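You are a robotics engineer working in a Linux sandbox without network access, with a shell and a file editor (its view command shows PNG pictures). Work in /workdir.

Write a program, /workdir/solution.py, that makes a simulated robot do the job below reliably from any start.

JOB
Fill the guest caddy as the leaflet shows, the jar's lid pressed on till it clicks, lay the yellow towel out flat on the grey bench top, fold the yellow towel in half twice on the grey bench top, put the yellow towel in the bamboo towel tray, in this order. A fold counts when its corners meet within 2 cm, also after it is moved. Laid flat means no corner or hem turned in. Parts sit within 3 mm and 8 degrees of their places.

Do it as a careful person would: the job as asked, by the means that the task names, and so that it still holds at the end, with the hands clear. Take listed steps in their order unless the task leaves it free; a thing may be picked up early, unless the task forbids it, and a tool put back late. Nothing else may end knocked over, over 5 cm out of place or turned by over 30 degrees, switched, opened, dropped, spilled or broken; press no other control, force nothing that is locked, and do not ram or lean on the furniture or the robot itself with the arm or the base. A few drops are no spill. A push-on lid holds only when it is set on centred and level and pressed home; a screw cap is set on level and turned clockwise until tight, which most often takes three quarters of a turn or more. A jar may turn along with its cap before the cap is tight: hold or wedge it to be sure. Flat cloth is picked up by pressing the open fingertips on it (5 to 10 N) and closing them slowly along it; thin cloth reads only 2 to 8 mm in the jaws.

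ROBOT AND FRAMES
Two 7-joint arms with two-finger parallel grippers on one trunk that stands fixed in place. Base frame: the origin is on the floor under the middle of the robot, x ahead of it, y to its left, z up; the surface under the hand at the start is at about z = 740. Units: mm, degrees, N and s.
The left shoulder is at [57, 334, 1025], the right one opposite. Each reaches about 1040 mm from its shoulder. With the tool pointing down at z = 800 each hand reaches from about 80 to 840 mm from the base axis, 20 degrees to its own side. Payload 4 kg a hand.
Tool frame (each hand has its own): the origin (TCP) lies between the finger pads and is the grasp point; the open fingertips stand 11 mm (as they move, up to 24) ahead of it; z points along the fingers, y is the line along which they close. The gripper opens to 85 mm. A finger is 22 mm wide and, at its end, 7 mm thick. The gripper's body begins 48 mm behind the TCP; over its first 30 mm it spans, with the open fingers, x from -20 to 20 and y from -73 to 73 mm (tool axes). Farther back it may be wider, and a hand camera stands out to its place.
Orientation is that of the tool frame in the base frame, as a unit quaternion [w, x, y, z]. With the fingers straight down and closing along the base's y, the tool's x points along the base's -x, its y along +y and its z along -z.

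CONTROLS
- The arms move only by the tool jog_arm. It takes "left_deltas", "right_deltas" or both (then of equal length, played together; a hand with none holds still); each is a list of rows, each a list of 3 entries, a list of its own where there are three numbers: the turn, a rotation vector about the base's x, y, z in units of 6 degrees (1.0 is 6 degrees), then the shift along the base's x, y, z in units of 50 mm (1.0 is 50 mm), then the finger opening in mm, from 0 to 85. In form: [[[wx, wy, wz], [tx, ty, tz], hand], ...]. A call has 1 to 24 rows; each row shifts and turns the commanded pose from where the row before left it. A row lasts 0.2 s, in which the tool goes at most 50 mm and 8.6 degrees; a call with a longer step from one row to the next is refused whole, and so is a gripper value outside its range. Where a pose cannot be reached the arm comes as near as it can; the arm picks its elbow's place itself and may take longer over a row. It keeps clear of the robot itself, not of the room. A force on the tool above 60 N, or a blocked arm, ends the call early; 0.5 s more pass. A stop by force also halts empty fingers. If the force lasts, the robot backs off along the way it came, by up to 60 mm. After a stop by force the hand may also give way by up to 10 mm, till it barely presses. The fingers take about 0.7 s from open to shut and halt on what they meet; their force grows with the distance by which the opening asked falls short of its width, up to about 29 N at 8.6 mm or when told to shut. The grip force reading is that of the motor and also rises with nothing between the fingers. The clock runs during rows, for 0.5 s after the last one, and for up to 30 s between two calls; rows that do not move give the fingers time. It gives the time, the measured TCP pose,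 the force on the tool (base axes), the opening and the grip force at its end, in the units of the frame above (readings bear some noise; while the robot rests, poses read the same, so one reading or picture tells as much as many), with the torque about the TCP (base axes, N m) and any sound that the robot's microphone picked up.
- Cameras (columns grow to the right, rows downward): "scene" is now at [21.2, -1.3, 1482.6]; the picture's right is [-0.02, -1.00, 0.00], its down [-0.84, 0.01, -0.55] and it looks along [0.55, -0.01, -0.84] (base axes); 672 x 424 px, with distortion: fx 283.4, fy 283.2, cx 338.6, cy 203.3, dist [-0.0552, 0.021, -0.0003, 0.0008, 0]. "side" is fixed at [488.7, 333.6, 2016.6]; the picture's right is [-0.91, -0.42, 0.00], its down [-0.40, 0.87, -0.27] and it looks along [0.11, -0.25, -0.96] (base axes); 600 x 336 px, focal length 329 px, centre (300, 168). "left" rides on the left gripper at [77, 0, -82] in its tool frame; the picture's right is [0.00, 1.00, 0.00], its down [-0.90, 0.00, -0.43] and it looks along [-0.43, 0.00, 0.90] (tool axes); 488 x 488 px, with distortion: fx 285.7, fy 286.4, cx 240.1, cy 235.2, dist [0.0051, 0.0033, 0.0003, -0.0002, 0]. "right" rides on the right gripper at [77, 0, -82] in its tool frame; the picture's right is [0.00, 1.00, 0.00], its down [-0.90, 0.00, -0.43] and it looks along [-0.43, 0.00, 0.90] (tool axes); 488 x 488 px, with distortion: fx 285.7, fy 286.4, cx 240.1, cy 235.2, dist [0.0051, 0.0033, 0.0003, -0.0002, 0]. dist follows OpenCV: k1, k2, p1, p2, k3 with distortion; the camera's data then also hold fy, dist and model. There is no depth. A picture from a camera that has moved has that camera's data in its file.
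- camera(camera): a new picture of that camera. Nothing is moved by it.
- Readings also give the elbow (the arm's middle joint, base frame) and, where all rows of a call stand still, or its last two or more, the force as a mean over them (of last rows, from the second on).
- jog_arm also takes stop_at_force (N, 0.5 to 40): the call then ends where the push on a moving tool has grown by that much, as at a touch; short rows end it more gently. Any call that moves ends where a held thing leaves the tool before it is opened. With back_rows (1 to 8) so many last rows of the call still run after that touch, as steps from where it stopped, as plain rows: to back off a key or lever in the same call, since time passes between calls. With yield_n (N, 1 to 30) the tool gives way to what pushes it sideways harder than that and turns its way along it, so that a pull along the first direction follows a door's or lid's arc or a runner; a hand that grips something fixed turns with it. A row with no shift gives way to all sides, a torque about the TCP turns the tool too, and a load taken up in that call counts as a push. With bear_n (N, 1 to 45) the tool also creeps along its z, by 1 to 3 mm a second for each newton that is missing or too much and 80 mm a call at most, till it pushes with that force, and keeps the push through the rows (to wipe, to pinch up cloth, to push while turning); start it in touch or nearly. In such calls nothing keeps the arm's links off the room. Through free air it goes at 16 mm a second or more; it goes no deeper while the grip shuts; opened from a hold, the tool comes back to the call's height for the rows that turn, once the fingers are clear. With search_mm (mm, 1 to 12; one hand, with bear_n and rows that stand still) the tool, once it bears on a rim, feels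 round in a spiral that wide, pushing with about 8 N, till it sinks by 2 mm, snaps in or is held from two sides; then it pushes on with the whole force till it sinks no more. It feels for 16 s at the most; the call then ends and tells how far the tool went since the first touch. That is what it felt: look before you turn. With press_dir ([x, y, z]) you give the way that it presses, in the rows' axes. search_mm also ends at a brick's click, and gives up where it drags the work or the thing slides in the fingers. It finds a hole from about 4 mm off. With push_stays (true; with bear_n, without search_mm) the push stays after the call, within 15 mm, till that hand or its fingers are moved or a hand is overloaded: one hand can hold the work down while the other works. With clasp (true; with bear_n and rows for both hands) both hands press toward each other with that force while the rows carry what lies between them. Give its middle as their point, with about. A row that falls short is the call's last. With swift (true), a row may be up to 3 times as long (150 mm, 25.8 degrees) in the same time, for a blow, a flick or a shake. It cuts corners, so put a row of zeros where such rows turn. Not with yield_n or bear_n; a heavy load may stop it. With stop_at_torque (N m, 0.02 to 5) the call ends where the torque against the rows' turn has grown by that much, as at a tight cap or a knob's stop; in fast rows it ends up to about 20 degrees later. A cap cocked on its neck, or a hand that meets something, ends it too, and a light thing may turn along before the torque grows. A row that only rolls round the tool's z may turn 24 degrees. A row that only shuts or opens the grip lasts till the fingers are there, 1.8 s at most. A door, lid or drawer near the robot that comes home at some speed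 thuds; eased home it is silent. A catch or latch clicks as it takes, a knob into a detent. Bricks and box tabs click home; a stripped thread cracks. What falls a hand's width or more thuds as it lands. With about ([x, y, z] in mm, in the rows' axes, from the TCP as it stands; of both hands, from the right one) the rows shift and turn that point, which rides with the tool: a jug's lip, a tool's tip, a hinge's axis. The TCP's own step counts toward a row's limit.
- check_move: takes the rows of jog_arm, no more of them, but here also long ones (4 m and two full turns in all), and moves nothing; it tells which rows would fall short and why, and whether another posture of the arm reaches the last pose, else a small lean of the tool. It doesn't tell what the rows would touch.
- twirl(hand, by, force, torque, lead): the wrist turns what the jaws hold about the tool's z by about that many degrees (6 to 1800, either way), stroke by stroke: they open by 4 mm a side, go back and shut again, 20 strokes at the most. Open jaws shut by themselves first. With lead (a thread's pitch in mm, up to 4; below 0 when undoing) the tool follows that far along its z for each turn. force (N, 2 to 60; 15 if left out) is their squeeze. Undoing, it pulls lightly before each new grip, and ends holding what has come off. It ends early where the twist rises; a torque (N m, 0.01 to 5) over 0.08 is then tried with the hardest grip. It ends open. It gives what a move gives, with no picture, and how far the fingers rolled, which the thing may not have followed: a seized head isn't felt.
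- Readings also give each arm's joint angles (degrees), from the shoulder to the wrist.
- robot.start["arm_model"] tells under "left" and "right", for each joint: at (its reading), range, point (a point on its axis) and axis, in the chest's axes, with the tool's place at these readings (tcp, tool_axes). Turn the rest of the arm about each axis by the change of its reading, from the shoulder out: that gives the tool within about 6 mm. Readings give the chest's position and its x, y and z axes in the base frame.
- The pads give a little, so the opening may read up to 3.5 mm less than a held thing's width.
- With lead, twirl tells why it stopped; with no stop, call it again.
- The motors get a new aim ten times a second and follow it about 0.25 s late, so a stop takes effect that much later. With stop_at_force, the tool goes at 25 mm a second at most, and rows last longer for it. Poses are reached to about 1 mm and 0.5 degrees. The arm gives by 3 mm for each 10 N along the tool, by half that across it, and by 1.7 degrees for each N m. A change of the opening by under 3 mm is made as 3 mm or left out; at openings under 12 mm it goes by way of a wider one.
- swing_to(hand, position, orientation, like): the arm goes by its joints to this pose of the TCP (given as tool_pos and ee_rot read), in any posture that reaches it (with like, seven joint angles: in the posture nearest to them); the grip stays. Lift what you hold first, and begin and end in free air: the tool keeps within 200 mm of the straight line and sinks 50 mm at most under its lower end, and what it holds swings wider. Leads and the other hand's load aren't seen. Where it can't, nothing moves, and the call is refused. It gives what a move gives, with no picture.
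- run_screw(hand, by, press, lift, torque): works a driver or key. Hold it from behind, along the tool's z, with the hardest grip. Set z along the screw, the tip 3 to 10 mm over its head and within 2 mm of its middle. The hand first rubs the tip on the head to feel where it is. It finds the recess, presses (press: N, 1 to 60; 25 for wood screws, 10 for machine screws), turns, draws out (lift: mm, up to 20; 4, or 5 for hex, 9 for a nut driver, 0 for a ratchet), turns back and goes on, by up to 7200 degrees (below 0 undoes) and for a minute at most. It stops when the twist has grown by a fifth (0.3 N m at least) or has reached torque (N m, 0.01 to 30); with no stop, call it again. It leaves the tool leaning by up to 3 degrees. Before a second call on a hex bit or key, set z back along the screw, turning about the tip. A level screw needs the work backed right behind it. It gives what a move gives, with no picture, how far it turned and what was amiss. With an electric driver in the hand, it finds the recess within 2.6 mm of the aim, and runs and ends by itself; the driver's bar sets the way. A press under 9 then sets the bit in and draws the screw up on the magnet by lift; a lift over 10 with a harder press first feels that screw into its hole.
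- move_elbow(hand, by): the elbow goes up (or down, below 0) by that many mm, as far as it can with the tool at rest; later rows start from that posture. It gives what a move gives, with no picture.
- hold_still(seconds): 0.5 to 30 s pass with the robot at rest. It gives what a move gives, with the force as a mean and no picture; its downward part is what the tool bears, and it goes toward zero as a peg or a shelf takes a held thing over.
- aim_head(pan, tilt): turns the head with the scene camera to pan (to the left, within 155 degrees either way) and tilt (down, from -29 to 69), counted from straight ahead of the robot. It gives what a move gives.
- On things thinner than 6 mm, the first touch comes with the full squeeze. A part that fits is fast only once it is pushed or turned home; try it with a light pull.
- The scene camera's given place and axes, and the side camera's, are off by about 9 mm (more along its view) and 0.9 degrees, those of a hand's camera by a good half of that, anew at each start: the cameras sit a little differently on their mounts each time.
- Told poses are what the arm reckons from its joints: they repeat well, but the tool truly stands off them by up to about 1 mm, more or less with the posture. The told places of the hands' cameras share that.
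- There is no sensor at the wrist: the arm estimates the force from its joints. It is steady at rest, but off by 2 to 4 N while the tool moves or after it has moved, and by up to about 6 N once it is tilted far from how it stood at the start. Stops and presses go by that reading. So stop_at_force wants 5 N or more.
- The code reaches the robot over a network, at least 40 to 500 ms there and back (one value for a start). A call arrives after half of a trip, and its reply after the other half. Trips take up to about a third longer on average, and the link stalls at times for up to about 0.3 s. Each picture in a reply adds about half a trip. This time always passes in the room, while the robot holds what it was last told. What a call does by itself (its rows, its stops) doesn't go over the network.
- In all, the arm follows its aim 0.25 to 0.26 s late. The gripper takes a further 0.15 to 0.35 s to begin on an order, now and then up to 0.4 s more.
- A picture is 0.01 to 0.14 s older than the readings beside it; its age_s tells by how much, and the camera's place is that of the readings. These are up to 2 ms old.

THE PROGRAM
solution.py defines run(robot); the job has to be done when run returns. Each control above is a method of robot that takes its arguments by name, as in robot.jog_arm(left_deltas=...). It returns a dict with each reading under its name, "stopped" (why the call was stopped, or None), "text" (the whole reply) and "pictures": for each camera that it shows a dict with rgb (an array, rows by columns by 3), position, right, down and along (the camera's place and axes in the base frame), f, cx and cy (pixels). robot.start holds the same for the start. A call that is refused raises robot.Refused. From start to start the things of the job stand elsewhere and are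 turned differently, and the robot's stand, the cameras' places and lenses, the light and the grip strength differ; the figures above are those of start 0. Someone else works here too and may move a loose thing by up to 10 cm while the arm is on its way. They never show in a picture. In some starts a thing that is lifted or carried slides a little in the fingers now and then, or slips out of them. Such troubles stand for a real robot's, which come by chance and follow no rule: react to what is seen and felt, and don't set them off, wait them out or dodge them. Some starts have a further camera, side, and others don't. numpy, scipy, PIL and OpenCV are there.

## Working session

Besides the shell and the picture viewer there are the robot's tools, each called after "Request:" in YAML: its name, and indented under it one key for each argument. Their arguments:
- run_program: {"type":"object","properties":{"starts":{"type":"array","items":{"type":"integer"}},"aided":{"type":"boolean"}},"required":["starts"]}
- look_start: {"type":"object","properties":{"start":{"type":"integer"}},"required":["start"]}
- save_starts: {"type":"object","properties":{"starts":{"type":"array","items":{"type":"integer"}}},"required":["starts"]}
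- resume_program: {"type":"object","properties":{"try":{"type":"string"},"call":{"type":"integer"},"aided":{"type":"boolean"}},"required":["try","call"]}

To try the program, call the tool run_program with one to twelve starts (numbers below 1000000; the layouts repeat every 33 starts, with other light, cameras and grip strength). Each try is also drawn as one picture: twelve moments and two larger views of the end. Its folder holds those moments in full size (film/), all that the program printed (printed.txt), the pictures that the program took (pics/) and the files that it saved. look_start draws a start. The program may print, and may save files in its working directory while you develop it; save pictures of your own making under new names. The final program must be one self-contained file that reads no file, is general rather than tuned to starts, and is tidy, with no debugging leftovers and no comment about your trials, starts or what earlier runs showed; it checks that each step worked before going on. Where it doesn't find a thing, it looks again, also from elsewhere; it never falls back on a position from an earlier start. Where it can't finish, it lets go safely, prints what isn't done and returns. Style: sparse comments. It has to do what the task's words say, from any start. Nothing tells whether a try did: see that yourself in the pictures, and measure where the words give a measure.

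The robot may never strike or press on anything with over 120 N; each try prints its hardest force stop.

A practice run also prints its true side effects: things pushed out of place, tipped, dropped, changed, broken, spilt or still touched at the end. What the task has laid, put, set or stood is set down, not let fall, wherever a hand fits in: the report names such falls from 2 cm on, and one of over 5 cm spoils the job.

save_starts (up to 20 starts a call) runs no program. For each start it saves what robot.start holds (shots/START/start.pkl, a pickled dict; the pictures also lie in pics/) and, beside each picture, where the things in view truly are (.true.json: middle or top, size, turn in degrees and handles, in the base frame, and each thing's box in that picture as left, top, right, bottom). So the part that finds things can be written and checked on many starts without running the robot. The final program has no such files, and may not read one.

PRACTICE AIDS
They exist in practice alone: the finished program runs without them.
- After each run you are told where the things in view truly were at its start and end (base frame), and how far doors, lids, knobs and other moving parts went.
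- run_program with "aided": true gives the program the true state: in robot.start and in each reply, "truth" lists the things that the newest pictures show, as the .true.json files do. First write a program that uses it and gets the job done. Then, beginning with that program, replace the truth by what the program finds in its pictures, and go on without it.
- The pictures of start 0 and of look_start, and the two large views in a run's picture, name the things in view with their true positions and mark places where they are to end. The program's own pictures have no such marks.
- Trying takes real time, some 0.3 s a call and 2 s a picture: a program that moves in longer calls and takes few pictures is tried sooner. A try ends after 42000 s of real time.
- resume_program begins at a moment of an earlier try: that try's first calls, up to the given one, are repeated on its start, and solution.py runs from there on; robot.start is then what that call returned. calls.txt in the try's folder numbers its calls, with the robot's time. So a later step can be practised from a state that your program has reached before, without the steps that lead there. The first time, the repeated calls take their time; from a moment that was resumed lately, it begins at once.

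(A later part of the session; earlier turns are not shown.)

```bash
cd /workdir; cat dev/p35_caddy.py dev/x8.py dev/dev_common.py dev/off.py
```

```text
# ---------------------------------------------------------------- filling the caddy

TRAY_FLOOR, TRAY_RIM, CLEAR_HEIGHT = 6.0, 13.0, 100.0
PITCHES = {0: 0, 12: 0.5, -12: 0.8, 22: 1.5, -22: 2, 32: 3, -32: 3.5, 45: 5, -45: 5.5}

# Where each part belongs in the caddy's frame, and how deep it goes in there.
SEATS = {**{part: (standing(x, 70, 8), 18) for part, x in zip(BOTTLES, (-60, -20, 20, 60))},
         JAR: (standing(-40, 8, 8), 18), TUMBLER: (standing(40, 8, 8), 18), LID: (standing(-40, 8, 47.2), 6.8),
         DISH: (standing(0, -60, 8), 6), SOAP: (standing(0, -60, 12), 13)}

# The middle of the pads' contact, the line they close along, and how far they may reach below that middle.
Grip = namedtuple("Grip", "point closing width opening room cost")
GRIPS = {**dict.fromkeys(BOTTLES, [Grip((0, 0, 48), 0, 28, 40, 11, 0), Grip((0, 0, 73), 0, 19, 31, 6, 2)]),
         JAR: [Grip((0, 0, 35), 0, 48, 60, 12, 0)], TUMBLER: [Grip((0, 0, 62), 0, 50, 62, 15, 0)],
         LID: [Grip((0, 0, 12.5), 0, 48, 60, 4, 0)],
         DISH: [Grip((0, 28, 12.8), 90, 4, 14, 4.2, 0), Grip((44, 0, 12.8), 0, 4, 14, 4.2, 1.5)],
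         SOAP: [Grip((0, 0, 17), 90, 40, 50, 5, 0), Grip((0, 0, 17), 0, 70, 82, 5, 2)]}
Transfer = namedtuple("Transfer", "grip tool spin_from spin_to then")


@functools.cache
def gripper_balls(opening):
    """Points (x, y, z, radius) that cover the gripper and its camera."""
    palm, _, *fingers = gripper_blocks(opening, 14)
    points = np.vstack([a + t * (b - a) for part in (palm, *fingers)
                        for a, b in itertools.combinations(part, 2) for t in (0, 0.25, 0.5, 0.75, 1)])
    points = np.unique(points.round(1), axis=0)
    return np.vstack([np.c_[points, np.zeros(len(points))], TOOL_BALLS[TOOL_BALLS[:, 2] < -90]])


def spun(pose, degrees):
    return pose @ standing(0, 0, 0, degrees)


class CaddyWork:
    def __init__(self, rig):
        self.rig, self.hand = rig, rig.left
        self.caddy, self.loose, self.placed = None, {}, {}

    @property
    def bench(self):
        return self.rig.bench

    def things(self):
        return {**self.loose, **{part: self.caddy @ pose for part, pose in self.placed.items()}}

    def seat(self, part):
        seat = SEATS[part][0]
        under = {LID: JAR, SOAP: DISH}.get(part)
        if under in self.placed:
            seat = Pose(vec(self.placed[under].p[:2], seat.p[2]), seat.R)
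        return self.caddy @ seat

    # ---- looking

    def masked(self, view, shape, held=()):
        """The view without the things that may stand in front of a shape."""
        view, eye, things = copy.copy(view), view.camera().p, self.things()
        view.free = view.free.copy()
        for other, pose in [*things.items(), *held]:
            if shape is CADDY or (other is not shape and shape in things and (other, shape) not in ((JAR, LID), (DISH, SOAP))
                                  and norm((pose.p - eye)[:2]) < norm((things[shape].p - eye)[:2])):
                view.hide(pose.apply(other.points), 5)
        return view

    def survey(self, first_views):
        """Finds the caddy, sets the hand camera's seat by it, and finds the walls and the parts."""
        hand = self.hand
        self.find_caddy()
        views = [hand.look_at(self.caddy.p, yaw, pitch, 270) for yaw, pitch in ((-25, 20), (25, -5), (70, 22), (115, 0))]
        first = search(CADDY, views[1:2], standing(0, 0, self.bench.z)).pose
        sighting = fit(CADDY, first, views, [8, 8, 0.5, 0, 0, 3], (9, 7, 5, 4, 3, 2, 1.5), mount_spread=[4, 4, 4, 0.6, 0.6, 0.6])
        report("calibration", CADDY, sighting, hand.mount)
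        if not sighting.good:
            raise Trouble("the caddy does not keep its place from picture to picture")
        self.caddy = sighting.pose
        views = [hand.look_at(self.bench.at(440, 430, 30), yaw, pitch, 300) for yaw, pitch in ((90, 8), (40, 18))]
        self.rig.bench = find_bench(first_views + views)
        report("bench", vars(self.bench))
        for part in PARTS:
            sighting = search(part, views, standing(0, 0, self.bench.z + TRAY_FLOOR))
            report("survey", part, sighting)
            if sighting.good:
                self.loose[part] = sighting.pose

    def find_caddy(self):
        for x, y, yaw in ((370, 160, 25), (330, 0, 0), (330, 300, 70)):
            view = self.hand.look_at(self.bench.at(x, y), yaw, 0, 430)
            sighting = search(CADDY, [view], standing(0, 0, self.bench.z))
            report("find", CADDY, sighting)
            if sighting.good:
                self.caddy = sighting.pose
                return
        raise Trouble("the caddy was not found")

    def find_part(self, part):
        """Looks for a part that is not where it was last seen."""
        last = self.loose.pop(part, None)
        targets = [self.bench.at(*place) for place in ((430, 420), (370, 180), (180, 330), (200, 0))]
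        for target in ([vec(last.p[:2], self.bench.z)] if last else []) + targets:
            views = [self.hand.look_at(target, yaw, 8, 330) for yaw in (80, 20)]
            sightings = [search(part, views, standing(0, 0, self.bench.z + z)) for z in (0, TRAY_FLOOR)]
            sighting = max(sightings, key=lambda s: s.merit)
            report("find", part, sighting)
            if sighting.good:
                self.loose[part] = sighting.pose
                return
        raise Trouble(f"the {part.name} was not found")

    def check_caddy(self, view, held=()):
        """Takes up the caddy's place from a picture; false if it is not to be seen there."""
        view = self.masked(view, CADDY, held)
        sighting = fit(CADDY, self.caddy, [view], [1, 1, 0, 0, 0, 0.7])
        report("caddy", CADDY, sighting, sighting.pose.p - self.caddy.p)
        if sighting.support < 0.55:
            sighting = search(CADDY, [view], standing(0, 0, self.caddy.p[2]))
            report("caddy again", CADDY, sighting)
        if sighting.support < 0.55 or sighting.seen < 0.12:
            return False
        self.caddy = sighting.pose
        return True

    # ---- planning

    def clearance(self, tool, opening, part, floor):
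        balls = gripper_balls(opening)
        points, radii = tool.apply(balls[:, :3]), balls[:, 3]
        gaps = [self.bench.room(points) - 5, points[:, 2] - floor, CADDY.distance(self.caddy, points)]
        gaps += [other.distance(pose, points) for other, pose in self.things().items()
                 if other is not part and norm((pose.p - tool.p)[:2]) < 180]
        gaps = np.min(gaps, axis=0) - radii
        return gaps.min(), gaps[points[:, 2] > points[:, 2].min() + 14].min()

    def lifted(self, tool, pose):
        return tool.shifted(Z * (self.bench.z + CLEAR_HEIGHT - pose.p[2]))

    def plan(self, part):
        """The grip and the turns about the part's axis that best suit both ends of its way."""
        hand, source, seat = self.hand, self.loose[part], self.seat(part)
        spins = range(0, 360, part.period or 15)

        def options(pose, tool, grip, floor):
            for spin in spins:
                down = spun(pose, spin) @ tool
                wrists = [at.apply([0, 0, -hand.chain.lengths[2]]) for at in (down, self.lifted(down, pose))]
                span = max(norm(wrist - hand.chain.shoulder) for wrist in wrists)
                room = self.bench.room(wrists[0]) - 46
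                if span < 722 and room > 15 and down.R[2, 2] < -0.6:
                    tips, rest = self.clearance(down, grip.opening, part, floor)
                    if tips > (-3 if part is SOAP else 0.5) and rest > 2:
                        yield max(0, span - 685) / 10 + max(0, 12 - rest) / 2.5 + max(0, 60 - room) / 15, spin, down

        ranked = []
        for grip, side, pitch in itertools.product(GRIPS[part], (90, -90) if part is DISH else (90,), PITCHES):
            R = facing(grip.closing + side, pitch)
            beyond = (grip.room - 11 * abs(R[2, 0])) / -R[2, 2]
            tool = Pose(grip.point + (beyond - tip_ahead(grip.width)) * R[:, 2], R)
            ends = list(options(seat, tool, grip, self.bench.z))
            for a, b in itertools.product(options(source, tool, grip, source.p[2] + 1) if ends else (), ends):
                turning = norm(rotvec(b[2].R @ a[2].R.T))
                aside = norm(self.caddy.inverse().apply(b[2].apply([60, 0, 0]))[:2])
                cost = grip.cost + PITCHES[pitch] * max(1, 8 / grip.room) + a[0] + b[0] + turning / 120 + aside / 100
                if turning < 165:
                    ranked.append((cost + norm(rotvec(a[2].R @ hand.pose.R.T)) / 200, grip, tool, a, b))
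        best, chosen = np.inf, None
        for tried, (cost, grip, tool, a, b) in enumerate(sorted(ranked, key=lambda entry: entry[0])[:150]):
            if cost >= best or (chosen and tried > 25):
                break
            then = [a[2], self.lifted(a[2], source), self.lifted(b[2], seat), b[2]]
            strain = hand.route(then[1], then)[0]
            if strain < 10 and cost + strain < best:
                best, chosen = cost + strain, Transfer(grip, tool, a[1], b[1], then)
                note = (round(cost, 1), round(strain, 1), grip.point, 'pitch', round(np.degrees(np.arccos(-tool.R[2, 2]))), 'yaw', round(wrap(a[2].yaw + 180)), round(wrap(b[2].yaw + 180)), tried)
        if chosen is None:
            raise Trouble(f"there is no way to take the {part.name}")
        report("plan", part.name, note)
        return chosen

    # ---- handling

    def take(self, part):
        """Picks a part up; gives the transfer that was chosen."""
        hand = self.hand
        for _ in range(4):
            if part not in self.loose:
                self.find_part(part)
            transfer, before = self.plan(part), self.loose[part]
            hand.travel(transfer.then[1], transfer.then, grip=85)
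            view = self.masked(hand.look(), part)
            sighting = search(part, [view], standing(0, 0, before.p[2]), before.p, 8)
            report("hover", part, sighting, sighting.pose.p - before.p)
            if not sighting.good:
                self.find_part(part)
                continue
            yaw = before.yaw + wrap(sighting.pose.yaw - before.yaw, part.period or 1e-6)
            self.loose[part] = pose = standing(*sighting.pose.p, yaw)
            if pose.steps_to(before, 6, 5) < 1:
                break
        else:
            raise Trouble(f"the {part.name} does not keep its place")
        down = spun(pose, transfer.spin_from) @ transfer.tool
        hand.move(down.shifted(Z * max(25, part.size[2] - transfer.grip.point[2] + 22)), grip=transfer.grip.opening)
        hand.move(down, step=5, stop_at_force=10)
        if self.rig.stopped:
            self.rise()
            del self.loose[part]
            raise Trouble(f"something is in the way at the {part.name}")
        hand.home_in(down, 0.6, 2)
        hand.set_grip(0)
        report("grip", part.name, hand.opening, (hand.pose.p - down.p))
        if not max(1.5, transfer.grip.width - 5) < hand.opening < transfer.grip.width + 3:
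            hand.set_grip(transfer.grip.opening)
            self.rise()
            del self.loose[part]
            raise Trouble(f"the {part.name} was missed")
        # The pads centre the part between them and leave it where it was along them.
        held = hand.pose.inverse() @ spun(pose, transfer.spin_from)
        ideal = transfer.tool.inverse()
        return transfer, Pose(vec(held.p[0], ideal.p[1], held.p[2]), ideal.R)

    def rise(self):
        pose = self.hand.pose
        self.hand.move(pose.at_height(max(pose.p[2], self.bench.z + CLEAR_HEIGHT + 35)), may_stop=True)

    def gauge(self, part, held, view):
        """How a part really sits in the fingers."""
        tool = self.hand.pose
        sighting = fit(part, tool @ held, [view], [0.6, 0.6, 0.5, 0.15, 0.4, 0.4], axes=tool.R)
        seen = tool.inverse() @ sighting.pose
        report("gauge", part, sighting, seen.p - held.p, rotvec(seen.R @ held.R.T))
        wide = fit(part, tool @ held, [view], [5, 0.7, 5, 0.2, 5, 0.7], (12, 9, 6, 4, 3, 2, 1.5), tool.R)
        slid = tool.inverse() @ wide.pose
        report("gauge wide", part, wide, slid.p - held.p, rotvec(slid.R @ held.R.T))
        return slid if wide.support > sighting.support + 0.12 else seen

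    def put(self, part):
        hand, depth = self.hand, SEATS[part][1]
        transfer, held = self.take(part)
        last = self.loose.pop(part)
        try:
            hand.move(self.lifted(hand.pose, last), step=25)
            for _ in range(3):
                seat = spun(self.seat(part), transfer.spin_to)
                hand.move(self.lifted(seat @ held.inverse(), seat), step=30)
                view = hand.look()
                held = self.gauge(part, held, view)
                if not self.check_caddy(view, [(part, hand.pose @ held)]):
                    raise Trouble("the caddy is not where it was")
                if norm(self.seat(part).p - seat.p) < 6:
                    break
            home = spun(self.seat(part), transfer.spin_to) @ held.inverse()
            self.insert(part, home, depth)
        except Trouble:
            report("lost", part.name, hand.opening, self.rig.text[-300:])
            self.rig.picture("scene"); self.rig.picture("left")
            self.loose[part] = last
            raise
        hand.set_grip(transfer.grip.opening)
        hand.move(self.lifted(hand.pose, self.seat(part)))
        hand.set_grip(85)
        self.placed[part] = SEATS[part][0]
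        view = hand.look()
        self.check_caddy(view)
        sighting = fit(part, self.seat(part), [self.masked(view, part)], [2, 2, 0, 0, 0, 2], (4, 3, 2, 1.5))
        report("placed", part, sighting, self.caddy.inverse().apply(sighting.pose.p) - SEATS[part][0].p)
        report("placed z", part, fit(part, self.seat(part), [self.masked(view, part)], [2, 2, 3, 0, 0, 2], (4, 3, 2, 1.5)))
        if sighting.good:
            self.placed[part] = self.caddy.inverse() @ sighting.pose

    def insert(self, part, home, depth):
        hand = self.hand
        above = home.shifted(Z * (depth + 4))
        hand.move(above, step=20)
        hand.home_in(above, 0.35)
        hand.move(home.shifted(-2 * Z), step=2.5, stop_at_force=6)
        short = hand.pose.p[2] - home.p[2]
        report("insert", part.name, round(short, 1), hand.pose.p - home.p, hand.force, self.rig.stopped)
        if part is LID or short > 3.5:
            hand.stay(2, bear_n=25 if part is LID else 10, search_mm=4, press_dir=[0, 0, -1])
            report("search", part.name, hand.pose.p - home.p, hand.force, self.rig.text[-400:])
        if part is LID:
            hand.stay(6, bear_n=42, press_dir=[0, 0, -1])
            report("press", part.name, hand.pose.p - home.p, hand.force, self.rig.text[-400:])
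@guarded
def run(robot):
    rig=Rig(robot); L,R=rig.hands
    first=[View(p) for n,p in robot.start['pictures'].items() if n not in ('left','right')]
    b=rig.bench=find_bench(first)
    if b.room(L.pose.p)<120: L.shift(Y*(b.room(L.pose.p)-120))
    TowelWork(rig,0).park(R)
    w=CaddyWork(rig); w.survey(first)
    for part in PARTS:
        for attempt in range(2):
            try: w.put(part); break
            except Trouble as e:
                print('Trouble',e)
                if L.grip==0 and L.opening>2: return
                w.rise()
    rig.picture('scene')

np.set_printoptions(precision=1, suppress=True, linewidth=200, legacy='1.25')
import os, pickle, builtins, traceback
_LOG = open('log.txt', 'w', buffering=1) if 'runs' in os.getcwd() else None
def print(*a, **k): builtins.print(*a, **k, file=_LOG)
START = int(os.environ.get('N') or (os.getcwd().split('start')[-1].split('_')[0] if 'start' in os.getcwd() else 0))
def resumed(robot):
    if 'arm_model' not in robot.start:
        first = pickle.load(open(f'/workdir/shots/{START % 33}/start.pkl', 'rb'))
        robot.start = {**first, **robot.start, 'resumed': True}
    import glob, json
    for f in glob.glob(f'/workdir/shots/{START % 33}/pics/*.true.json'):
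        for t in json.load(open(f))['things']: TRUTH[t['name']] = t
def guarded(f):
    def run(robot):
        resumed(robot)
        try: f(robot)
        except Exception:
            print(traceback.format_exc()); builtins.print(traceback.format_exc()[-200:])
    return run
_call = Rig.call
TRUTH = {}
import time as _time
_T0 = _time.time(); print('wall clock', _T0)
def _predict(h, rows):
    p, q, big = h.pose, h.joints, 0
    for w, t, g in rows:
        p = Pose(p.p + 50 * np.array(t), turn(w, 6) @ p.R)
        n = h.chain.settle(q, p, 6)[0]; big = max(big, np.abs(n - q).max()); q = n
    return q, big
def _logged(self, control, **a):
    pred = {h: _predict(h, a[h.name + '_deltas']) for h in self.hands if h.name + '_deltas' in a}
    r = _call(self, control, **a)
    for h, (q, big) in pred.items():
        if not r['stopped'] and np.abs(q - h.joints).max() > 6: print('   ELBOW?', h.name, 'predicted', q.round(), 'step', round(big, 1))
    self.n = getattr(self, 'n', 0) + 1
    for t in r.get('truth', []): TRUTH[t['name']] = t
    if control == 'camera':
        t = TRUTH.get('yellow towel')
        print(f'#{self.n} camera', a['camera'], (str(t['own_corners']).replace('.0',''), t['lies_open'], t['top_z']) if t and SHOW_TOWEL else '')
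    else:
        hs = [h for h in self.hands if h.name + '_deltas' in a or a.get('hand') == h.name] or self.hands
        o = {k: v for k, v in a.items() if k not in ('left_deltas', 'right_deltas', 'position', 'orientation', 'like', 'hand')}
        extra = {k: v for k, v in r.items() if not k.startswith(('left_', 'right_', 'chest', 'head', 'truth', 'pictures', 'text', 'time_s', 'stopped')) and 'joints allow' not in k}
        print(f'#{self.n} {control[:5]} t={r["time_s"]} w={_time.time()-_T0:.0f}', o or '', *[f'{h.name[0]} {h.pose.p} j{np.round(h.joints).astype(int)} F{h.force} o{h.opening}' for h in hs], (r['stopped'] or '')[:110], extra or '')
    return r
Rig.call = _logged
SHOW_TOWEL = False
def truth_bench(robot):
    for t in robot.start.get('truth', []): TRUTH[t['name']] = t
    b = TRUTH['grey bench top']['top']
    return Bench(b[0] - 390, b[1] + 570, 740.0)
def note(view, o):
    print('   outline area %.0f' % o.area, 'blind %.2f' % o.blind.mean(), *['%s a%d s%d/%d' % (c.p.round(), c.angle, norm(c.sides[0]), norm(c.sides[1])) for c in o.corners])

NAMES={'green bottle':'green shampoo bottle','yellow bottle':'yellow conditioner bottle','blue bottle':'blue shower gel bottle','pink bottle':'pink body milk bottle','jar':'cotton pad jar','tumbler':'white tumbler','soap dish':'guest soap dish','soap':'lavender soap bar','lid':'wooden jar lid','caddy':'walnut guest caddy','towel tray':'bamboo towel tray'}
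def report(what, *a):
    a=list(a)
    if a and isinstance(a[0],Shape):
        sh,s=a[:2]; t=TRUTH.get(NAMES[sh.name],{}); c=s.pose.apply(sh.size*Z/2)
        a[:2]=[sh.name,c,'yaw %.1f'%s.pose.yaw if sh.period else '','q %.2f %.2f %.2f'%tuple(s[1:]),'err',c-vec(t.get('centre',t.get('top',[0,0,0]))),'tilt',t.get('tilt'),'|']
    print('  >',what,*a)
# offline helpers: load the parts of the program and saved pictures
import sys,json,glob,os,pickle,re
for part in sorted(glob.glob('/workdir/dev/p[1-8][0-9]_*.py')): exec(compile(open(part).read(),part,'exec'))
np.set_printoptions(precision=2, suppress=True, linewidth=200)
CAM_R=np.array([[0,1,0],[-np.cos(np.radians(25.5)),0,-np.sin(np.radians(25.5))],[-np.sin(np.radians(25.5)),0,np.cos(np.radians(25.5))]]).T
class FakeHand:
    def __init__(s,opening=85,mount=None,bench=None): s.bench=bench; s.rig=s; s.opening=opening; s.mount=np.zeros(6) if mount is None else mount
def load(f):
    d=json.load(open(f[:-4]+'.json')); d['rgb']=cv2.imread(f)[:,:,::-1].copy(); return d
def view(f,opening=85,hand=None):
    d=load(f)
    if not f.endswith(('left.png','right.png')): return View(d)
    h=hand or FakeHand(opening); h.opening=opening
    h.pose=Pose(vec(d['position']),orthonormal(np.array([d['right'],d['down'],d['along']]).T))@Pose(CAMERA_AT,CAM_R).inverse()
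    return View(d,h)
def truth(i):
    T={}
    for f in glob.glob(f'/workdir/shots/{i%33}/pics/*.true.json'):
        for t in json.load(open(f))['things']: T[t['name']]=t
    return T
def bench_of(i):
    b=truth(i)['grey bench top']['top']; return Bench(b[0]-390,b[1]+570,740.0)
def save(f,im): cv2.imwrite(f,np.clip(im,0,255).astype(np.uint8)[...,::-1] if im.ndim==3 else np.clip(im,0,255).astype(np.uint8))
def sheet(ims,cols):
    H=max(i.shape[0] for i in ims); W=max(i.shape[1] for i in ims)
    ims=[cv2.copyMakeBorder(np.ascontiguousarray(i),0,H-i.shape[0]+2,0,W-i.shape[1]+2,cv2.BORDER_CONSTANT) for i in ims]
    while len(ims)%cols: ims.append(ims[0]*0)
    return np.vstack([np.hstack(ims[r:r+cols]) for r in range(0,len(ims),cols)])
def draw_outline(v,o,b,z=743,box=None,s=1.2,extra=()):
    lo,hi=(o.rim.min(0)-40,o.rim.max(0)+40) if box is None else map(np.array,box)
    g=Grid(lo[0],hi[0],lo[1],hi[1],1/s); im=np.ascontiguousarray(np.clip(v.plan(g,z)[0],0,255).astype(np.uint8)[::-1,::-1])
    px=lambda p:(int(round((hi[1]-p[1])*s)),int(round((hi[0]-p[0])*s)))
    for p,bl in zip(o.rim[::3],o.blind[::3]): cv2.circle(im,px(p),0,(255,0,255) if bl else (0,0,0),-1)
    for c in o.corners:
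        for sd in c.sides: cv2.line(im,px(c.p),px(c.p+sd),(0,0,255),1)
        cv2.line(im,px(c.p),px(c.p+28*c.inward),(255,0,0),1); cv2.putText(im,'%d'%c.angle,px(c.p-14*c.inward),0,.45,(255,0,0),1)
    for p in extra: cv2.circle(im,px(p),3,(0,160,0),-1)
    return im

NAMES={'green bottle':'green shampoo bottle','yellow bottle':'yellow conditioner bottle','blue bottle':'blue shower gel bottle','pink bottle':'pink body milk bottle','jar':'cotton pad jar','tumbler':'white tumbler','soap dish':'guest soap dish','soap':'lavender soap bar','lid':'wooden jar lid','caddy':'walnut guest caddy','towel tray':'bamboo towel tray'}
def overlay(v,items,s=2,box=None):
    im=cv2.resize(np.clip(v.rgb,0,255).astype(np.uint8),None,fx=s,fy=s,interpolation=cv2.INTER_CUBIC); pts=[]
    for sh,p in items:
        q,n,vis=v.trace(p,sh.contour(p,v)); pts.append(q)
        for a,ok in zip((q+.5)*s-.5,vis): cv2.circle(im,tuple(np.round(a).astype(int)),1 if s>2 else 0,(255,0,0) if ok else (0,0,255),-1)
    if box:
        c=np.clip((np.vstack(pts).mean(0)*s).astype(int),box//2,488*s-box//2); im=im[c[1]-box//2:c[1]+box//2,c[0]-box//2:c[0]+box//2]
    return im[::-1,::-1]
```

```bash
cd /workdir; cat dev/p40_outline.py dev/p50_towel.py dev/old_p50.py dev/x3.py dev/x6.py dev/x7.py
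```

```text
# ---------------------------------------------------------------- seeing the towel

TOWEL_SHORT, TOWEL_LONG = 300.0, 400.0
Corner = namedtuple("Corner", "p inward angle sides")


def yellowness(rgb, grey):
    """Above 1 for the towel, below 1 for wood; glare pales them both."""
    r, g, b = np.moveaxis(rgb / grey, -1, 0)
    return (np.minimum(r, g) - b) / (np.maximum(r, g) + 0.08) / np.interp(rgb[..., 0], [190, 245], [0.41, 0.315])


def fit_line(points):
    middle = points.mean(0)
    along = np.linalg.svd(points - middle, full_matrices=False)[2][0]
    return middle, along * np.sign(along @ (points[-1] - points[0]))


def cross(a, b):
    return a[..., 0] * b[..., 1] - a[..., 1] * b[..., 0]


def meet(first, second):
    (p, u), (q, v) = first, second
    return p + u * cross(q - p, v) / cross(u, v)


class Outline:
    """The towel's silhouette, laid on a level plane."""

    def __init__(self, views, bench, z, cell=1.5):
        grid = Grid(bench.front - 60, bench.front + BENCH_DEPTH - 60, bench.right, bench.left, cell)
        score, seen = np.zeros(grid.shape), np.zeros(grid.shape, bool)
        for view in views:
            rgb, valid = view.plan(grid, z)
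            fresh = valid & ~seen
            score[fresh] = yellowness(rgb[fresh], view.grey(bench))
            seen |= valid
        core = cv2.morphologyEx((score > 1).astype(np.uint8), cv2.MORPH_OPEN, np.ones((3, 3)))
        count, labels = cv2.connectedComponents(cv2.dilate(core, np.ones((5, 5))) & (score > 0.6))
        weight = np.bincount(labels[core > 0], minlength=count)
        if weight.max() * cell ** 2 < 600:
            raise Trouble("the towel is not in sight")
        mask = (labels == weight.argmax()).astype(np.uint8)
        cells = max(cv2.findContours(mask, cv2.RETR_EXTERNAL, cv2.CHAIN_APPROX_NONE)[0], key=len)[:, 0, ::-1]
        blind = cv2.dilate((~seen).astype(np.uint8), np.ones((7, 7)), borderValue=1)[tuple(cells.T)] > 0
        rim = gaussian_filter1d(grid.place(cells), 1.2, axis=0, mode="wrap")
        run = np.cumsum(np.linalg.norm(rim - np.roll(rim, 1, 0), axis=1))
        marks = np.arange(run[0], run[-1])
        self.rim = np.c_[np.interp(marks, run, rim[:, 0]), np.interp(marks, run, rim[:, 1])]
        self.blind = np.interp(marks, run, blind) > 0
        if cross(self.rim, np.roll(self.rim, -1, 0)).sum() < 0:
            self.rim, self.blind = self.rim[::-1], self.blind[::-1]
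        self.area = cross(self.rim, np.roll(self.rim, -1, 0)).sum() / 2
        self.middle = grid.place(np.argwhere(mask).mean(0))
        self.corners = self.find_corners()

    def depth(self, point):
        """How far inside the silhouette a point lies."""
        return cv2.pointPolygonTest(self.rim.astype(np.float32), tuple(map(float, point[:2])), True)

    def straight_run(self, start, way):
        """The rim points from one of them on, as far as they keep to a line."""
        order = (start + way * np.arange(min(450, len(self.rim) // 2))) % len(self.rim)
        points, end = self.rim[order], 20
        while end + 5 < len(points) and not self.blind[order[end:end + 5]].any():
            chord = unit(points[end + 5] - points[3])
            if np.abs(cross(points[3:end + 5] - points[3], chord)).max() > 2.5 + end / 70:
                break
            end += 5
        return points[3:end]

    def find_corners(self):
        back, ahead = np.roll(self.rim, 20, 0) - self.rim, np.roll(self.rim, -20, 0) - self.rim
        angles = np.degrees(np.arctan2(cross(ahead, back), (ahead * back).sum(1))) % 360
        sharpest = minimum_filter1d(angles, 31, mode="wrap")
        clear = ~maximum_filter1d(self.blind, 41, mode="wrap")
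        corners = []
        for i in np.flatnonzero((angles == sharpest) & (angles < 140) & clear):
            runs = [self.straight_run(i, way) for way in (1, -1)]
            (_, u), (_, v) = lines = [fit_line(run[:50]) for run in runs]
            tip = meet(*lines) if abs(cross(u, v)) > 0.3 else self.rim[i]
            tip = tip if norm(tip - self.rim[i]) < 8 else self.rim[i]
            angle = np.degrees(np.arccos(np.clip(u @ v, -1, 1)))
            corners.append(Corner(tip, unit(u + v), angle, [run[-1] - tip for run in runs]))
        return corners


# ---------------------------------------------------------------- handling the towel

RIDGE = 31.0
LEANS = {0: 0, 16: 1.6, -16: 1.6, 30: 3, -30: 3}
Spot = namedtuple("Spot", "p height along")
Pinch = namedtuple("Pinch", "p along thickness opening dip follow", defaults=(3.0, 52.0, 0.0, 1.0))


def hem_pinch(corner, along, across, **manner):
    """A pinch that closes along a hem, with its outer finger on the corner."""
    return Pinch(corner + RIDGE * along + 11 * across, heading(along), **manner)


class Hold:
    """A pinch, with the side that the hand faces and its lean about the closing line."""

    def __init__(self, hand, pinch, twist, lean):
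        self.hand, self.pinch, self.twist, self.lean = hand, pinch, twist, lean
        self.down = self.pose(Spot(pinch.p, pinch.thickness + 2, pinch.along), level=True)
        if pinch.dip:
            tilt = turn(toward(pinch.along + 90), -np.degrees(pinch.dip / (pinch.opening + 7)))
            self.down = Pose(self.down.apply([0, 0, 24]) - 24 * tilt @ self.down.R[:, 2] - pinch.dip / 2 * Z, tilt @ self.down.R)

    def pose(self, spot, level=False):
        """The tool's pose with the pinched cloth at a spot."""
        R = facing(spot.along + self.twist, self.lean)
        tips = vec(spot.p, self.hand.rig.bench.z + spot.height)
        pose = self.hand.eased(Pose(tips - 24 * R[:, 2], R), R[:, 1] if level else None)
        return pose.shifted(Z * (11 * abs(pose.R[2, 0]) + 25 * abs(pose.R[2, 1])))

    @property
    def place(self):
        return self.hand.pose.apply([0, 0, 24])[:2]


class TowelWork:
    def __init__(self, rig, lane):
        self.rig, self.bench, self.lane = rig, rig.bench, lane
        self.holds = {}

    def at(self, x, y):
        return vec(self.bench.front + x, self.bench.middle + y)

    def park(self, hand):
        place = vec(self.bench.front + 170, self.bench.middle + hand.side * 360, self.bench.z + 280)
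        hand.travel(hand.eased(Pose(place, facing(hand.side * 80))))

    def survey(self, hand, centre, yaw, height=430):
        eye = vec(centre, self.bench.z + height) - 15 * toward(yaw)
        hand.travel(hand.eased(Pose(eye, facing(yaw, -8))))
        view = hand.look()
        outline = Outline([view], self.bench, self.bench.z + 3)
        note(view, outline)
        return outline

    def plan(self, pinches, path):
        """Holds for the pinches that let the hands follow the path, which gives the spots for a hold."""
        @functools.cache
        def option(hand, twist, lean):
            if hand not in pinches:
                hold, q = self.holds[hand], hand.joints
                poses = [hand.pose, hand.pose, *map(hold.pose, path(hold))]
                strain = min(hand.strain(hand.chain.follow(q, poses)), 9)
            else:
                hold = Hold(hand, pinches[hand], twist, lean)
                poses = [hold.down.shifted(80 * Z), hold.down, *map(hold.pose, path(hold))]
                strain, q, _ = hand.route(poses[0], poses[1:], heed=len(pinches) == 1)
            return strain, hold, poses, strain < 10 and [hand.chain.body(q) for q in hand.chain.stations(q, poses)]

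        hands = [hand for hand in self.rig.hands[::-1] if hand in pinches or hand in self.holds]
        choices = itertools.product(*[[((twist, lean), LEANS[lean]) for twist in (90, -90) for lean in LEANS]
                                      if hand in pinches else [((0, 0), 0)] for hand in hands])
        best, chosen = np.inf, None
        for choice in sorted(choices, key=lambda choice: sum(cost for _, cost in choice)):
            cost = sum(cost for _, cost in choice)
            if cost >= best:
                break
            options = [option(hand, *manner) for hand, (manner, _) in zip(hands, choice)]
            if all(bodies for *_, bodies in options):
                gap = min(map(apart, options[0][3], options[1][3])) if len(hands) == 2 else np.inf
                cost += sum(strain for strain, *_ in options) + max(0, 30 - gap) / 5
                if gap > 12 and cost < best:
                    best, chosen = cost, [(hold, poses) for _, hold, poses, _ in options if hold.hand in pinches]
        if chosen is None:
            raise Trouble("the towel cannot be taken there")
        print('   plan', round(best, 1), [(h.hand.name, int(h.twist), h.lean) for h, _ in chosen])
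        return chosen

    def pinch(self, pinches, path, force=8):
        chosen = self.plan(pinches, path)
        for hold, poses in chosen:
            hold.hand.travel(poses[0], poses[1:], grip=hold.pinch.opening)
            self.holds[hold.hand] = hold
        self.rig.move({hold.hand: [hold.down] for hold, _ in chosen}, step=25)
        for attempt in range(3):
            # The hand follows its outer finger in, so that the inner one keeps the rest of the towel in place.
            steps = np.linspace(0, 1, 8)
            self.rig.play({hand: [(hand.pose.shifted(toward(pinch.along) * went * pinch.follow * (pinch.opening / 2 - 4)), pinch.opening * (1 - shut))
                                  for went, shut in zip([0, *steps, 1], [*steps, 1, 1])] for hand, pinch in pinches.items()},
                          bear_n=force, press_dir=[0, 0, -1])
            pinches = {hand: pinch for hand, pinch in pinches.items() if hand.opening < 2.2}
            if not pinches: return
            for hand, pinch in pinches.items():
                hand.set_grip(10); hand.shift(15*Z); hand.move(self.holds[hand].down.shifted(15*Z),grip=pinch.opening); hand.move(self.holds[hand].down)
        raise Trouble("the pinch caught no cloth")

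    def carry(self, path, part=slice(None), step=35, **options):
        self.rig.move({hand: [hold.pose(spot) for spot in path(hold)[part]] for hand, hold in self.holds.items()},
                      step=step, **options)

    def release(self, *hands, opening=30):
        self.rig.play({hand: [(hand.pose, opening)] for hand in hands})
        self.rig.move({hand: [hand.eased(hand.pose.shifted(90 * Z))] for hand in hands})
        for hand in hands:
            self.holds.pop(hand, None)

    def fold(self, pinches, goals, height):
        """Carries a hem over in an arc and brushes its turned-back edge flat."""
        def path(hold):
            pinch = hold.pinch
            start = pinch.p + 24 * toward(pinch.along)[:2]
            run = goals[hold.hand] - start
            return [Spot(start + t * run, height + lift * (norm(run) + 30), pinch.along)
                    for t, lift in ((0.04, 0.12), (0.38, 0.38), (0.58, 0.38), (0.9, 0.1), (1, 0))]

        self.pinch(pinches, path)
        self.carry(path, slice(3), step=25)
        self.carry(path, slice(3, None), step=20)
        self.rig.picture("scene")
        self.rig.play({hand: [(hand.pose, 24)] for hand in pinches})
        self.rig.picture("scene")
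        def brush(stations):
            return lambda hold: [Spot(goals[hold.hand] + ahead * toward(hold.pinch.along)[:2], height + up, hold.pinch.along) for ahead, up in stations]
        self.carry(brush([(0, 40)]))
        for hand in pinches: hand.grip = 0
        self.carry(brush([(-55, 40), (-55, 30), (-52, -3)]), step=20)
        for hand in pinches: self.rig.picture(hand.name)
        self.carry(brush([(-22, -1), (5, 12), (30, 18), (55, 18), (60, 70)]), step=12)
        self.holds.clear()


# ---------------------------------------------------------------- handling the towel

PINCH_OPENING = 36.0
TWISTS = {180: 0, 0: 1, 135: 3, -135: 3, 45: 3.5, -45: 3.5, 90: 4, -90: 4}
LEANS = {0: 0, 18: 1.5, -18: 1.5}
Spot = namedtuple("Spot", "p height inward")


class Hold:
    """How a hand pinches a corner: how far in, and how it is turned against the corner's middle line."""

    def __init__(self, hand, corner, twist, lean, thickness):
        self.hand, self.twist, self.lean = hand, twist, lean
        self.depth = np.clip((35 if twist % 180 else 28) / np.tan(np.radians(corner.angle / 2)), 26, 60)
        self.aside = 0
        if FOLD and twist % 90:
            closing = 1 if twist % 180 == 45 else -1
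            self.depth, self.aside = 30, -closing * 11
        self.down = self.pose(Spot(corner.p, thickness + 6, heading(corner.inward)), level=True)

    def offset(self, inward):
        return (self.depth * toward(inward) + self.aside * toward(inward + 90))[:2]

    def pose(self, spot, level=False):
        """The tool's pose with the corner at a spot."""
        R = facing(spot.inward + self.twist, self.lean)
        tips = vec(spot.p + self.offset(spot.inward), self.hand.rig.bench.z + spot.height)
        pose = self.hand.eased(Pose(tips - 24 * R[:, 2], R), R[:, 1] if level else None)
        return pose.shifted(Z * (11 * abs(pose.R[2, 0]) + (PINCH_OPENING / 2 + 7) * abs(pose.R[2, 1])))

    @property
    def place(self):
        return self.hand.pose.apply([0, 0, 24])[:2]

FOLD = False
class TowelWork:
    def __init__(self, rig, lane):
        self.rig, self.bench, self.lane = rig, rig.bench, lane
        self.holds = {}

    def at(self, x, y):
        return vec(self.bench.front + x, self.bench.middle + y)

    def park(self, hand):
        place = vec(self.bench.front + 170, self.bench.middle + hand.side * 360, self.bench.z + 280)
        hand.travel(hand.eased(Pose(place, facing(hand.side * 80))))

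    def survey(self, hand, centre, yaw, height=430):
        eye = vec(centre, self.bench.z + height) - 15 * toward(yaw)
        hand.travel(hand.eased(Pose(eye, facing(yaw, -8))))
        view = hand.look()
        outline = Outline([view], self.bench, self.bench.z + 3)
        note(view, outline)
        return outline

    def plan(self, corners, path, thickness, twists):
        """Holds for the corners that let the hands follow the path, which gives the spots for a hold."""
        @functools.cache
        def option(hand, twist, lean):
            if hand not in corners:
                hold, q = self.holds[hand], hand.joints
                poses = [hand.pose, hand.pose, *map(hold.pose, path(hold))]
                strain = min(hand.strain(hand.chain.follow(q, poses)), 9)
            else:
                hold = Hold(hand, corners[hand], twist, lean, thickness)
                poses = [hold.down.shifted(100 * Z), hold.down, *map(hold.pose, path(hold))]
                strain, q, _ = hand.route(poses[0], poses[1:], heed=len(corners) == 1)
            return strain, hold, poses, strain < 10 and [hand.chain.body(q) for q in hand.chain.stations(q, poses)]

        hands = [hand for hand in self.rig.hands[::-1] if hand in corners or hand in self.holds]
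        choices = itertools.product(*[[((twist, lean), twists[hand][twist] + LEANS[lean])
                                       for twist in twists[hand] for lean in LEANS] if hand in corners else [((0, 0), 0)]
                                      for hand in hands])
        best, chosen = np.inf, None
        for choice in sorted(choices, key=lambda choice: sum(cost for _, cost in choice)):
            cost = sum(cost for _, cost in choice)
            if cost + 1.5 * len(hands) >= best:
                break
            options = [option(hand, *manner) for hand, (manner, _) in zip(hands, choice)]
            if all(bodies for *_, bodies in options):
                gap = min(map(apart, options[0][3], options[1][3])) if len(hands) == 2 else np.inf
                cost += sum(strain for strain, *_ in options) + max(0, 30 - gap) / 5
                if gap > 12 and cost < best:
                    best, chosen = cost, [(hold, poses) for _, hold, poses, _ in options if hold.hand in corners]
        if chosen is None:
            raise Trouble("the towel cannot be taken there")
        print('   plan', round(best, 1), [(h.hand.name, int(h.twist), h.lean) for h, _ in chosen])
        return chosen

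    def pinch(self, corners, path, thickness=3.0, twists=None, force=7):
        chosen = self.plan(corners, path, thickness, twists or dict.fromkeys(corners, TWISTS))
        for hold, poses in chosen:
            hold.hand.travel(poses[0], poses[1:], grip=PINCH_OPENING)
            self.holds[hold.hand] = hold
        self.rig.move({hold.hand: [hold.down] for hold, _ in chosen}, step=30)
        openings = [PINCH_OPENING, *np.linspace(PINCH_OPENING, 0, 8)[1:], 0]
        self.rig.play({hand: [(hand.pose, opening) for opening in openings] for hand in corners},
                      bear_n=force, press_dir=[0, 0, -1])
        if min(hand.opening for hand in corners) < 2.2:
            raise Trouble("the pinch caught no cloth")

    def carry(self, path, part=slice(None), step=35, **options):
        self.rig.move({hand: [hold.pose(spot) for spot in path(hold)[part]] for hand, hold in self.holds.items()},
                      step=step, **options)

    def release(self, *hands):
        self.rig.play({hand: [(hand.pose, PINCH_OPENING)] for hand in hands})
        self.rig.move({hand: [hand.pose.shifted(100 * Z)] for hand in hands})
        for hand in hands:
            self.holds.pop(hand, None)

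    def shake(self, by, times=2):
        self.rig.play({hand: [(hand.pose.shifted(sign * by), 0) for sign in [1, -1] * times + [0]]
                       for hand in self.holds}, swift=True)

    def abreast(self, stations, y, inward):
        """A path for corners side by side; inward is the left one's, and the right one's mirrors it."""
        return lambda hold: [Spot(vec(self.bench.front + x, y + hold.hand.side * span / 2), height,
                                  hold.hand.side * inward) for x, height, span in stations]

    def trail(self, corner, caddy):
        """Lifts the towel by one corner and lays it down in a line behind the right hand."""
        end = self.at(100, -470)
        lines = [unit(self.at(x, 0) - end) for x in range(150, 400, 20)]
        along = max(lines, key=lambda u: min(norm(end + 540 * u - caddy), 190) - u[0])
        way = [Spot(corner.p, 150, heading(corner.inward))]
        way += [Spot(end + along * run, height, heading(along)) for run, height in ((520, 500), (275, 255), (30, 25), (0, 12))]
        self.pinch({self.rig.right: corner}, lambda hold: way)
        self.carry(lambda hold: way[:2], step=40)
        self.rig.wait(1)
        self.carry(lambda hold: way[2:])

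    def open_up(self, tip):
        """With one corner held, takes the opposite one and lays the diagonal so that the other two show."""
        left, right = self.rig.hands
        span, y = np.hypot(TOWEL_SHORT, TOWEL_LONG) - 12, self.bench.middle - 175
        path = self.abreast([(220, 200, span - 20), (280, 310, span - 15), (280, 310, span), (350, 270, span), (230, 150, span),
                             (100, 35, span), (70, 14, span)], y, -90)
        self.pinch({left: tip}, path)
        self.carry(path, slice(2))
        self.rig.picture("scene")
        self.carry(self.abreast([(280, 310, span + 50)], y, -90), step=3, stop_at_force=5)
        print("span", norm(self.holds[left].place - self.holds[right].place), [h.depth for h in self.holds.values()])
        self.carry(path, slice(2, 3))
        self.shake(45 * Z)
        self.rig.picture("scene")
        self.carry(path, slice(3, 4))
        self.rig.wait(1)
        self.carry(path, slice(4, None), step=25)

    def lay_flat(self, corners):
        """Hangs the towel by a short hem and lays it down away from the robot."""
        span = TOWEL_SHORT - 4
        path = self.abreast([(190, 200, span - 20), (110, 420, span - 15), (80, 400, span), (130, 330, span),
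                             (420, 50, span), (472, 12, span)], self.lane, -135)
        self.pinch(corners, path)
        self.carry(path, slice(2))
        self.rig.picture("scene")
        self.carry(self.abreast([(110, 420, span + 50)], self.lane, -135), step=3, stop_at_force=5)
        print("span", norm(self.holds[self.rig.left].place - self.holds[self.rig.right].place), [h.depth for h in self.holds.values()])
        self.carry(path, slice(2, 3))
        self.rig.wait(1)
        self.rig.picture("scene")
        self.carry(path, slice(3, None), step=25)
        self.release(*self.rig.hands)

    def fold(self, pairs, thickness, short, style):
        """Brings a corner in each hand over onto its partner."""
        def path(hold):
            corner, partner = pairs[hold.hand]
            inward, across = heading(corner.inward), unit(partner.p - corner.p)
            reach = norm(partner.p - corner.p) - 2 * hold.offset(inward) @ across - short
            return [Spot(corner.p + t * reach * across, 2 * thickness + 8 + reach * lift, inward)
                    for t, lift in ((0.08, 0.12), (0.38, 0.4), (0.58, 0.4), (0.9, 0.12), (1, 0))]

        global FOLD
        FOLD = True
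        twists = {}
        for hand, (corner, partner) in pairs.items():
            t = 45 * np.sign(wrap(heading(partner.p - corner.p) - heading(corner.inward)))
            t = [0, t, -t][style]
            twists[hand] = {wrap(t + 180): 0, t: 1}
        self.pinch({hand: pair[0] for hand, pair in pairs.items()}, path, thickness, twists)
        self.carry(path, slice(3), step=25)
        self.rig.picture("scene")
        self.carry(path, slice(3, None), step=20)
        self.rig.picture("scene")
        self.release(*pairs)
import os
def nearest(o,p): return min(o.corners,key=lambda c:norm(c.p-p)+abs(c.angle-90))
def run(robot):
    N=int(os.environ.get('N') or os.getcwd().split('start')[-1]) if 'start' in os.getcwd() or os.environ.get('N') else 0
    print('variant',N%3,os.getcwd())
    rig=Rig(robot); b=rig.bench=truth_bench(robot); L,R=rig.hands
    w=TowelWork(rig,b.middle-170)
    if b.room(L.pose.p)<120: L.shift(Y*(b.room(L.pose.p)-120))
    w.park(L)
    o=w.survey(R,w.at(420,-130),-60,380)
    c=max(o.corners,key=lambda c:norm(c.p-o.middle)-2*abs(c.angle-90))
    w.trail(c,vec(TRUTH['walnut guest caddy']['centre'][:2])); rig.picture('scene')
    o=w.survey(L,w.at(170,-70),70,330)
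    A=w.holds[R].place; c=max(o.corners,key=lambda c:norm(c.p-A)); print('length',norm(c.p-A))
    w.open_up(c); rig.picture('scene'); w.release(R)
    o=w.survey(R,w.at(220,-190),-60,400); rig.picture('scene')
    C=w.holds[L].place; c=nearest(o,C+[240,-155]); print('peak',c.p,norm(c.p-C))
    w.lay_flat({R:c}); w.park(L)
    o=w.survey(R,w.at(260,-165),-90,460); rig.picture('scene')
    k=[nearest(o,w.at(x,y)) for x in (70,470) for y in (-15,-315)]
    if o.area<105000: return
    w.fold({L:(k[0],k[2]),R:(k[1],k[3])},3,15,N%3); w.park(L)
    o=w.survey(R,w.at(370,-165),-60,330); rig.picture('scene')
    k=[nearest(o,w.at(x,y)) for x in (270,470) for y in (-15,-315)]
    w.fold({R:(k[2],k[3]),L:(k[0],k[1])},8,15,N%3); w.park(L)
    o=w.survey(R,w.at(370,-240),-60,250); rig.picture('scene')
def corners(): return np.array(TRUTH['yellow towel']['own_corners'],float)[:,:2]
@guarded
def run(robot):
    rig=Rig(robot); b=rig.bench=truth_bench(robot); L,R=rig.hands
    w=TowelWork(rig,b.middle-170)
    c=np.array([[685,-29],[714,-322],[324,-359],[295,-66.]])
    u=unit(c[2]-c[3]); v=unit(c[0]-c[3])
    P={L:Pinch((c[0]+c[3])/2+11*u,heading(v),follow=0),R:Pinch((c[1]+c[2])/2-11*u,heading(v),follow=0)}
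    path=lambda hold:[Spot(vec(b.front+x,b.middle-165+hold.hand.side*(136-s)),h,a) for x,h,a,s in ((290,120,5,3),(340,215,0,3),(330,205,0,2),(300,175,0,2),(170,45,0,1),(130,16,0,1))]
    w.pinch(P,path); w.carry(path,slice(2)); rig.picture('scene'); w.carry(path,slice(2,None),step=25); rig.picture('scene'); w.release(L,R,opening=45)
    w.park(L); w.survey(R,w.at(230,-165),-75,330); rig.picture('scene'); d=corners()
    print('FOLD1',d[3]-d[0],d[2]-d[1])
    for k in range(4):
        d=corners(); fl,fr=(d[3]+d[0])/2,(d[2]+d[1])/2; u=unit(fr-fl); v=vec(u[1],-u[0])
        if 'V' in os.environ: fl,fr,u,v=vec(540,-30),vec(540,-324),vec(0,-1),vec(-1,0)
        p=[Pinch((fl+fr)/2+16*u+13*v,heading(u),6,follow=0),hem_pinch(fr,v,-u,thickness=6),Pinch(fl+22*u+13*v,heading(u),6,56,6),Pinch((fl+fr)/2+22*v,heading(v),6,56,6)][k]
        try: w.pinch({R:p},lambda h:[])
        except Trouble as e: print('Trouble',e); w.release(R); continue
        low=R.pose; R.shift(70*Z,may_stop=True); rig.picture('right'); rig.picture('scene'); print('FOLD test',k,R.opening)
        R.move(low.shifted(5*Z)); w.release(R,opening=45); rig.picture('scene')
def corners(): return np.array(TRUTH['yellow towel']['own_corners'],float)[:,:2]
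def nearest(o,p): return min(o.corners,key=lambda c:norm(c.p-p)+abs(c.angle-90))
@guarded
def run(robot):
    rig=Rig(robot); b=rig.bench=truth_bench(robot); L,R=rig.hands
    w=TowelWork(rig,b.middle-170); mock='V' in os.environ
    c=np.array([[685,-29],[714,-322],[324,-359],[295,-66.]])
    u=unit(c[2]-c[3]); v=unit(c[0]-c[3])
    # fold toward the robot's side: far hem stays out of reach of the brush, so the towel is drawn nearer first
    P={L:hem_pinch(c[3],v,u),R:hem_pinch(c[2],v,-u)}
    w.fold(P,{L:c[0]+14*u-57*v,R:c[1]-14*u-57*v},16)
    w.park(L); o=w.survey(R,w.at(390,-165),-75,330); d=corners()
    print('FOLD1',d[3]-d[0],d[2]-d[1])
    if mock: d=c[[0,1,1,0]]
    if max(norm(d[3]-d[0]),norm(d[2]-d[1]))>25: return
    fl,fr=(d[3]+d[0])/2,(d[2]+d[1])/2
    u=unit(fr-fl); v=vec(u[1],-u[0]); nl=fl+185*v if mock else nearest(o,fl+185*v).p
    P={R:Pinch(fl+20*u+14*v,heading(u),6,58,6),L:Pinch(nl+20*u-32*v,heading(u),6,58,6)}
    w.fold(P,{h:p.p+u*(294-20-57) for h,p in P.items()},24)
    w.park(L); o=w.survey(R,w.at(400,-240),-75,250); rig.picture('scene'); d=corners()
    print('FOLD2',(d-d[1]).tolist())
```

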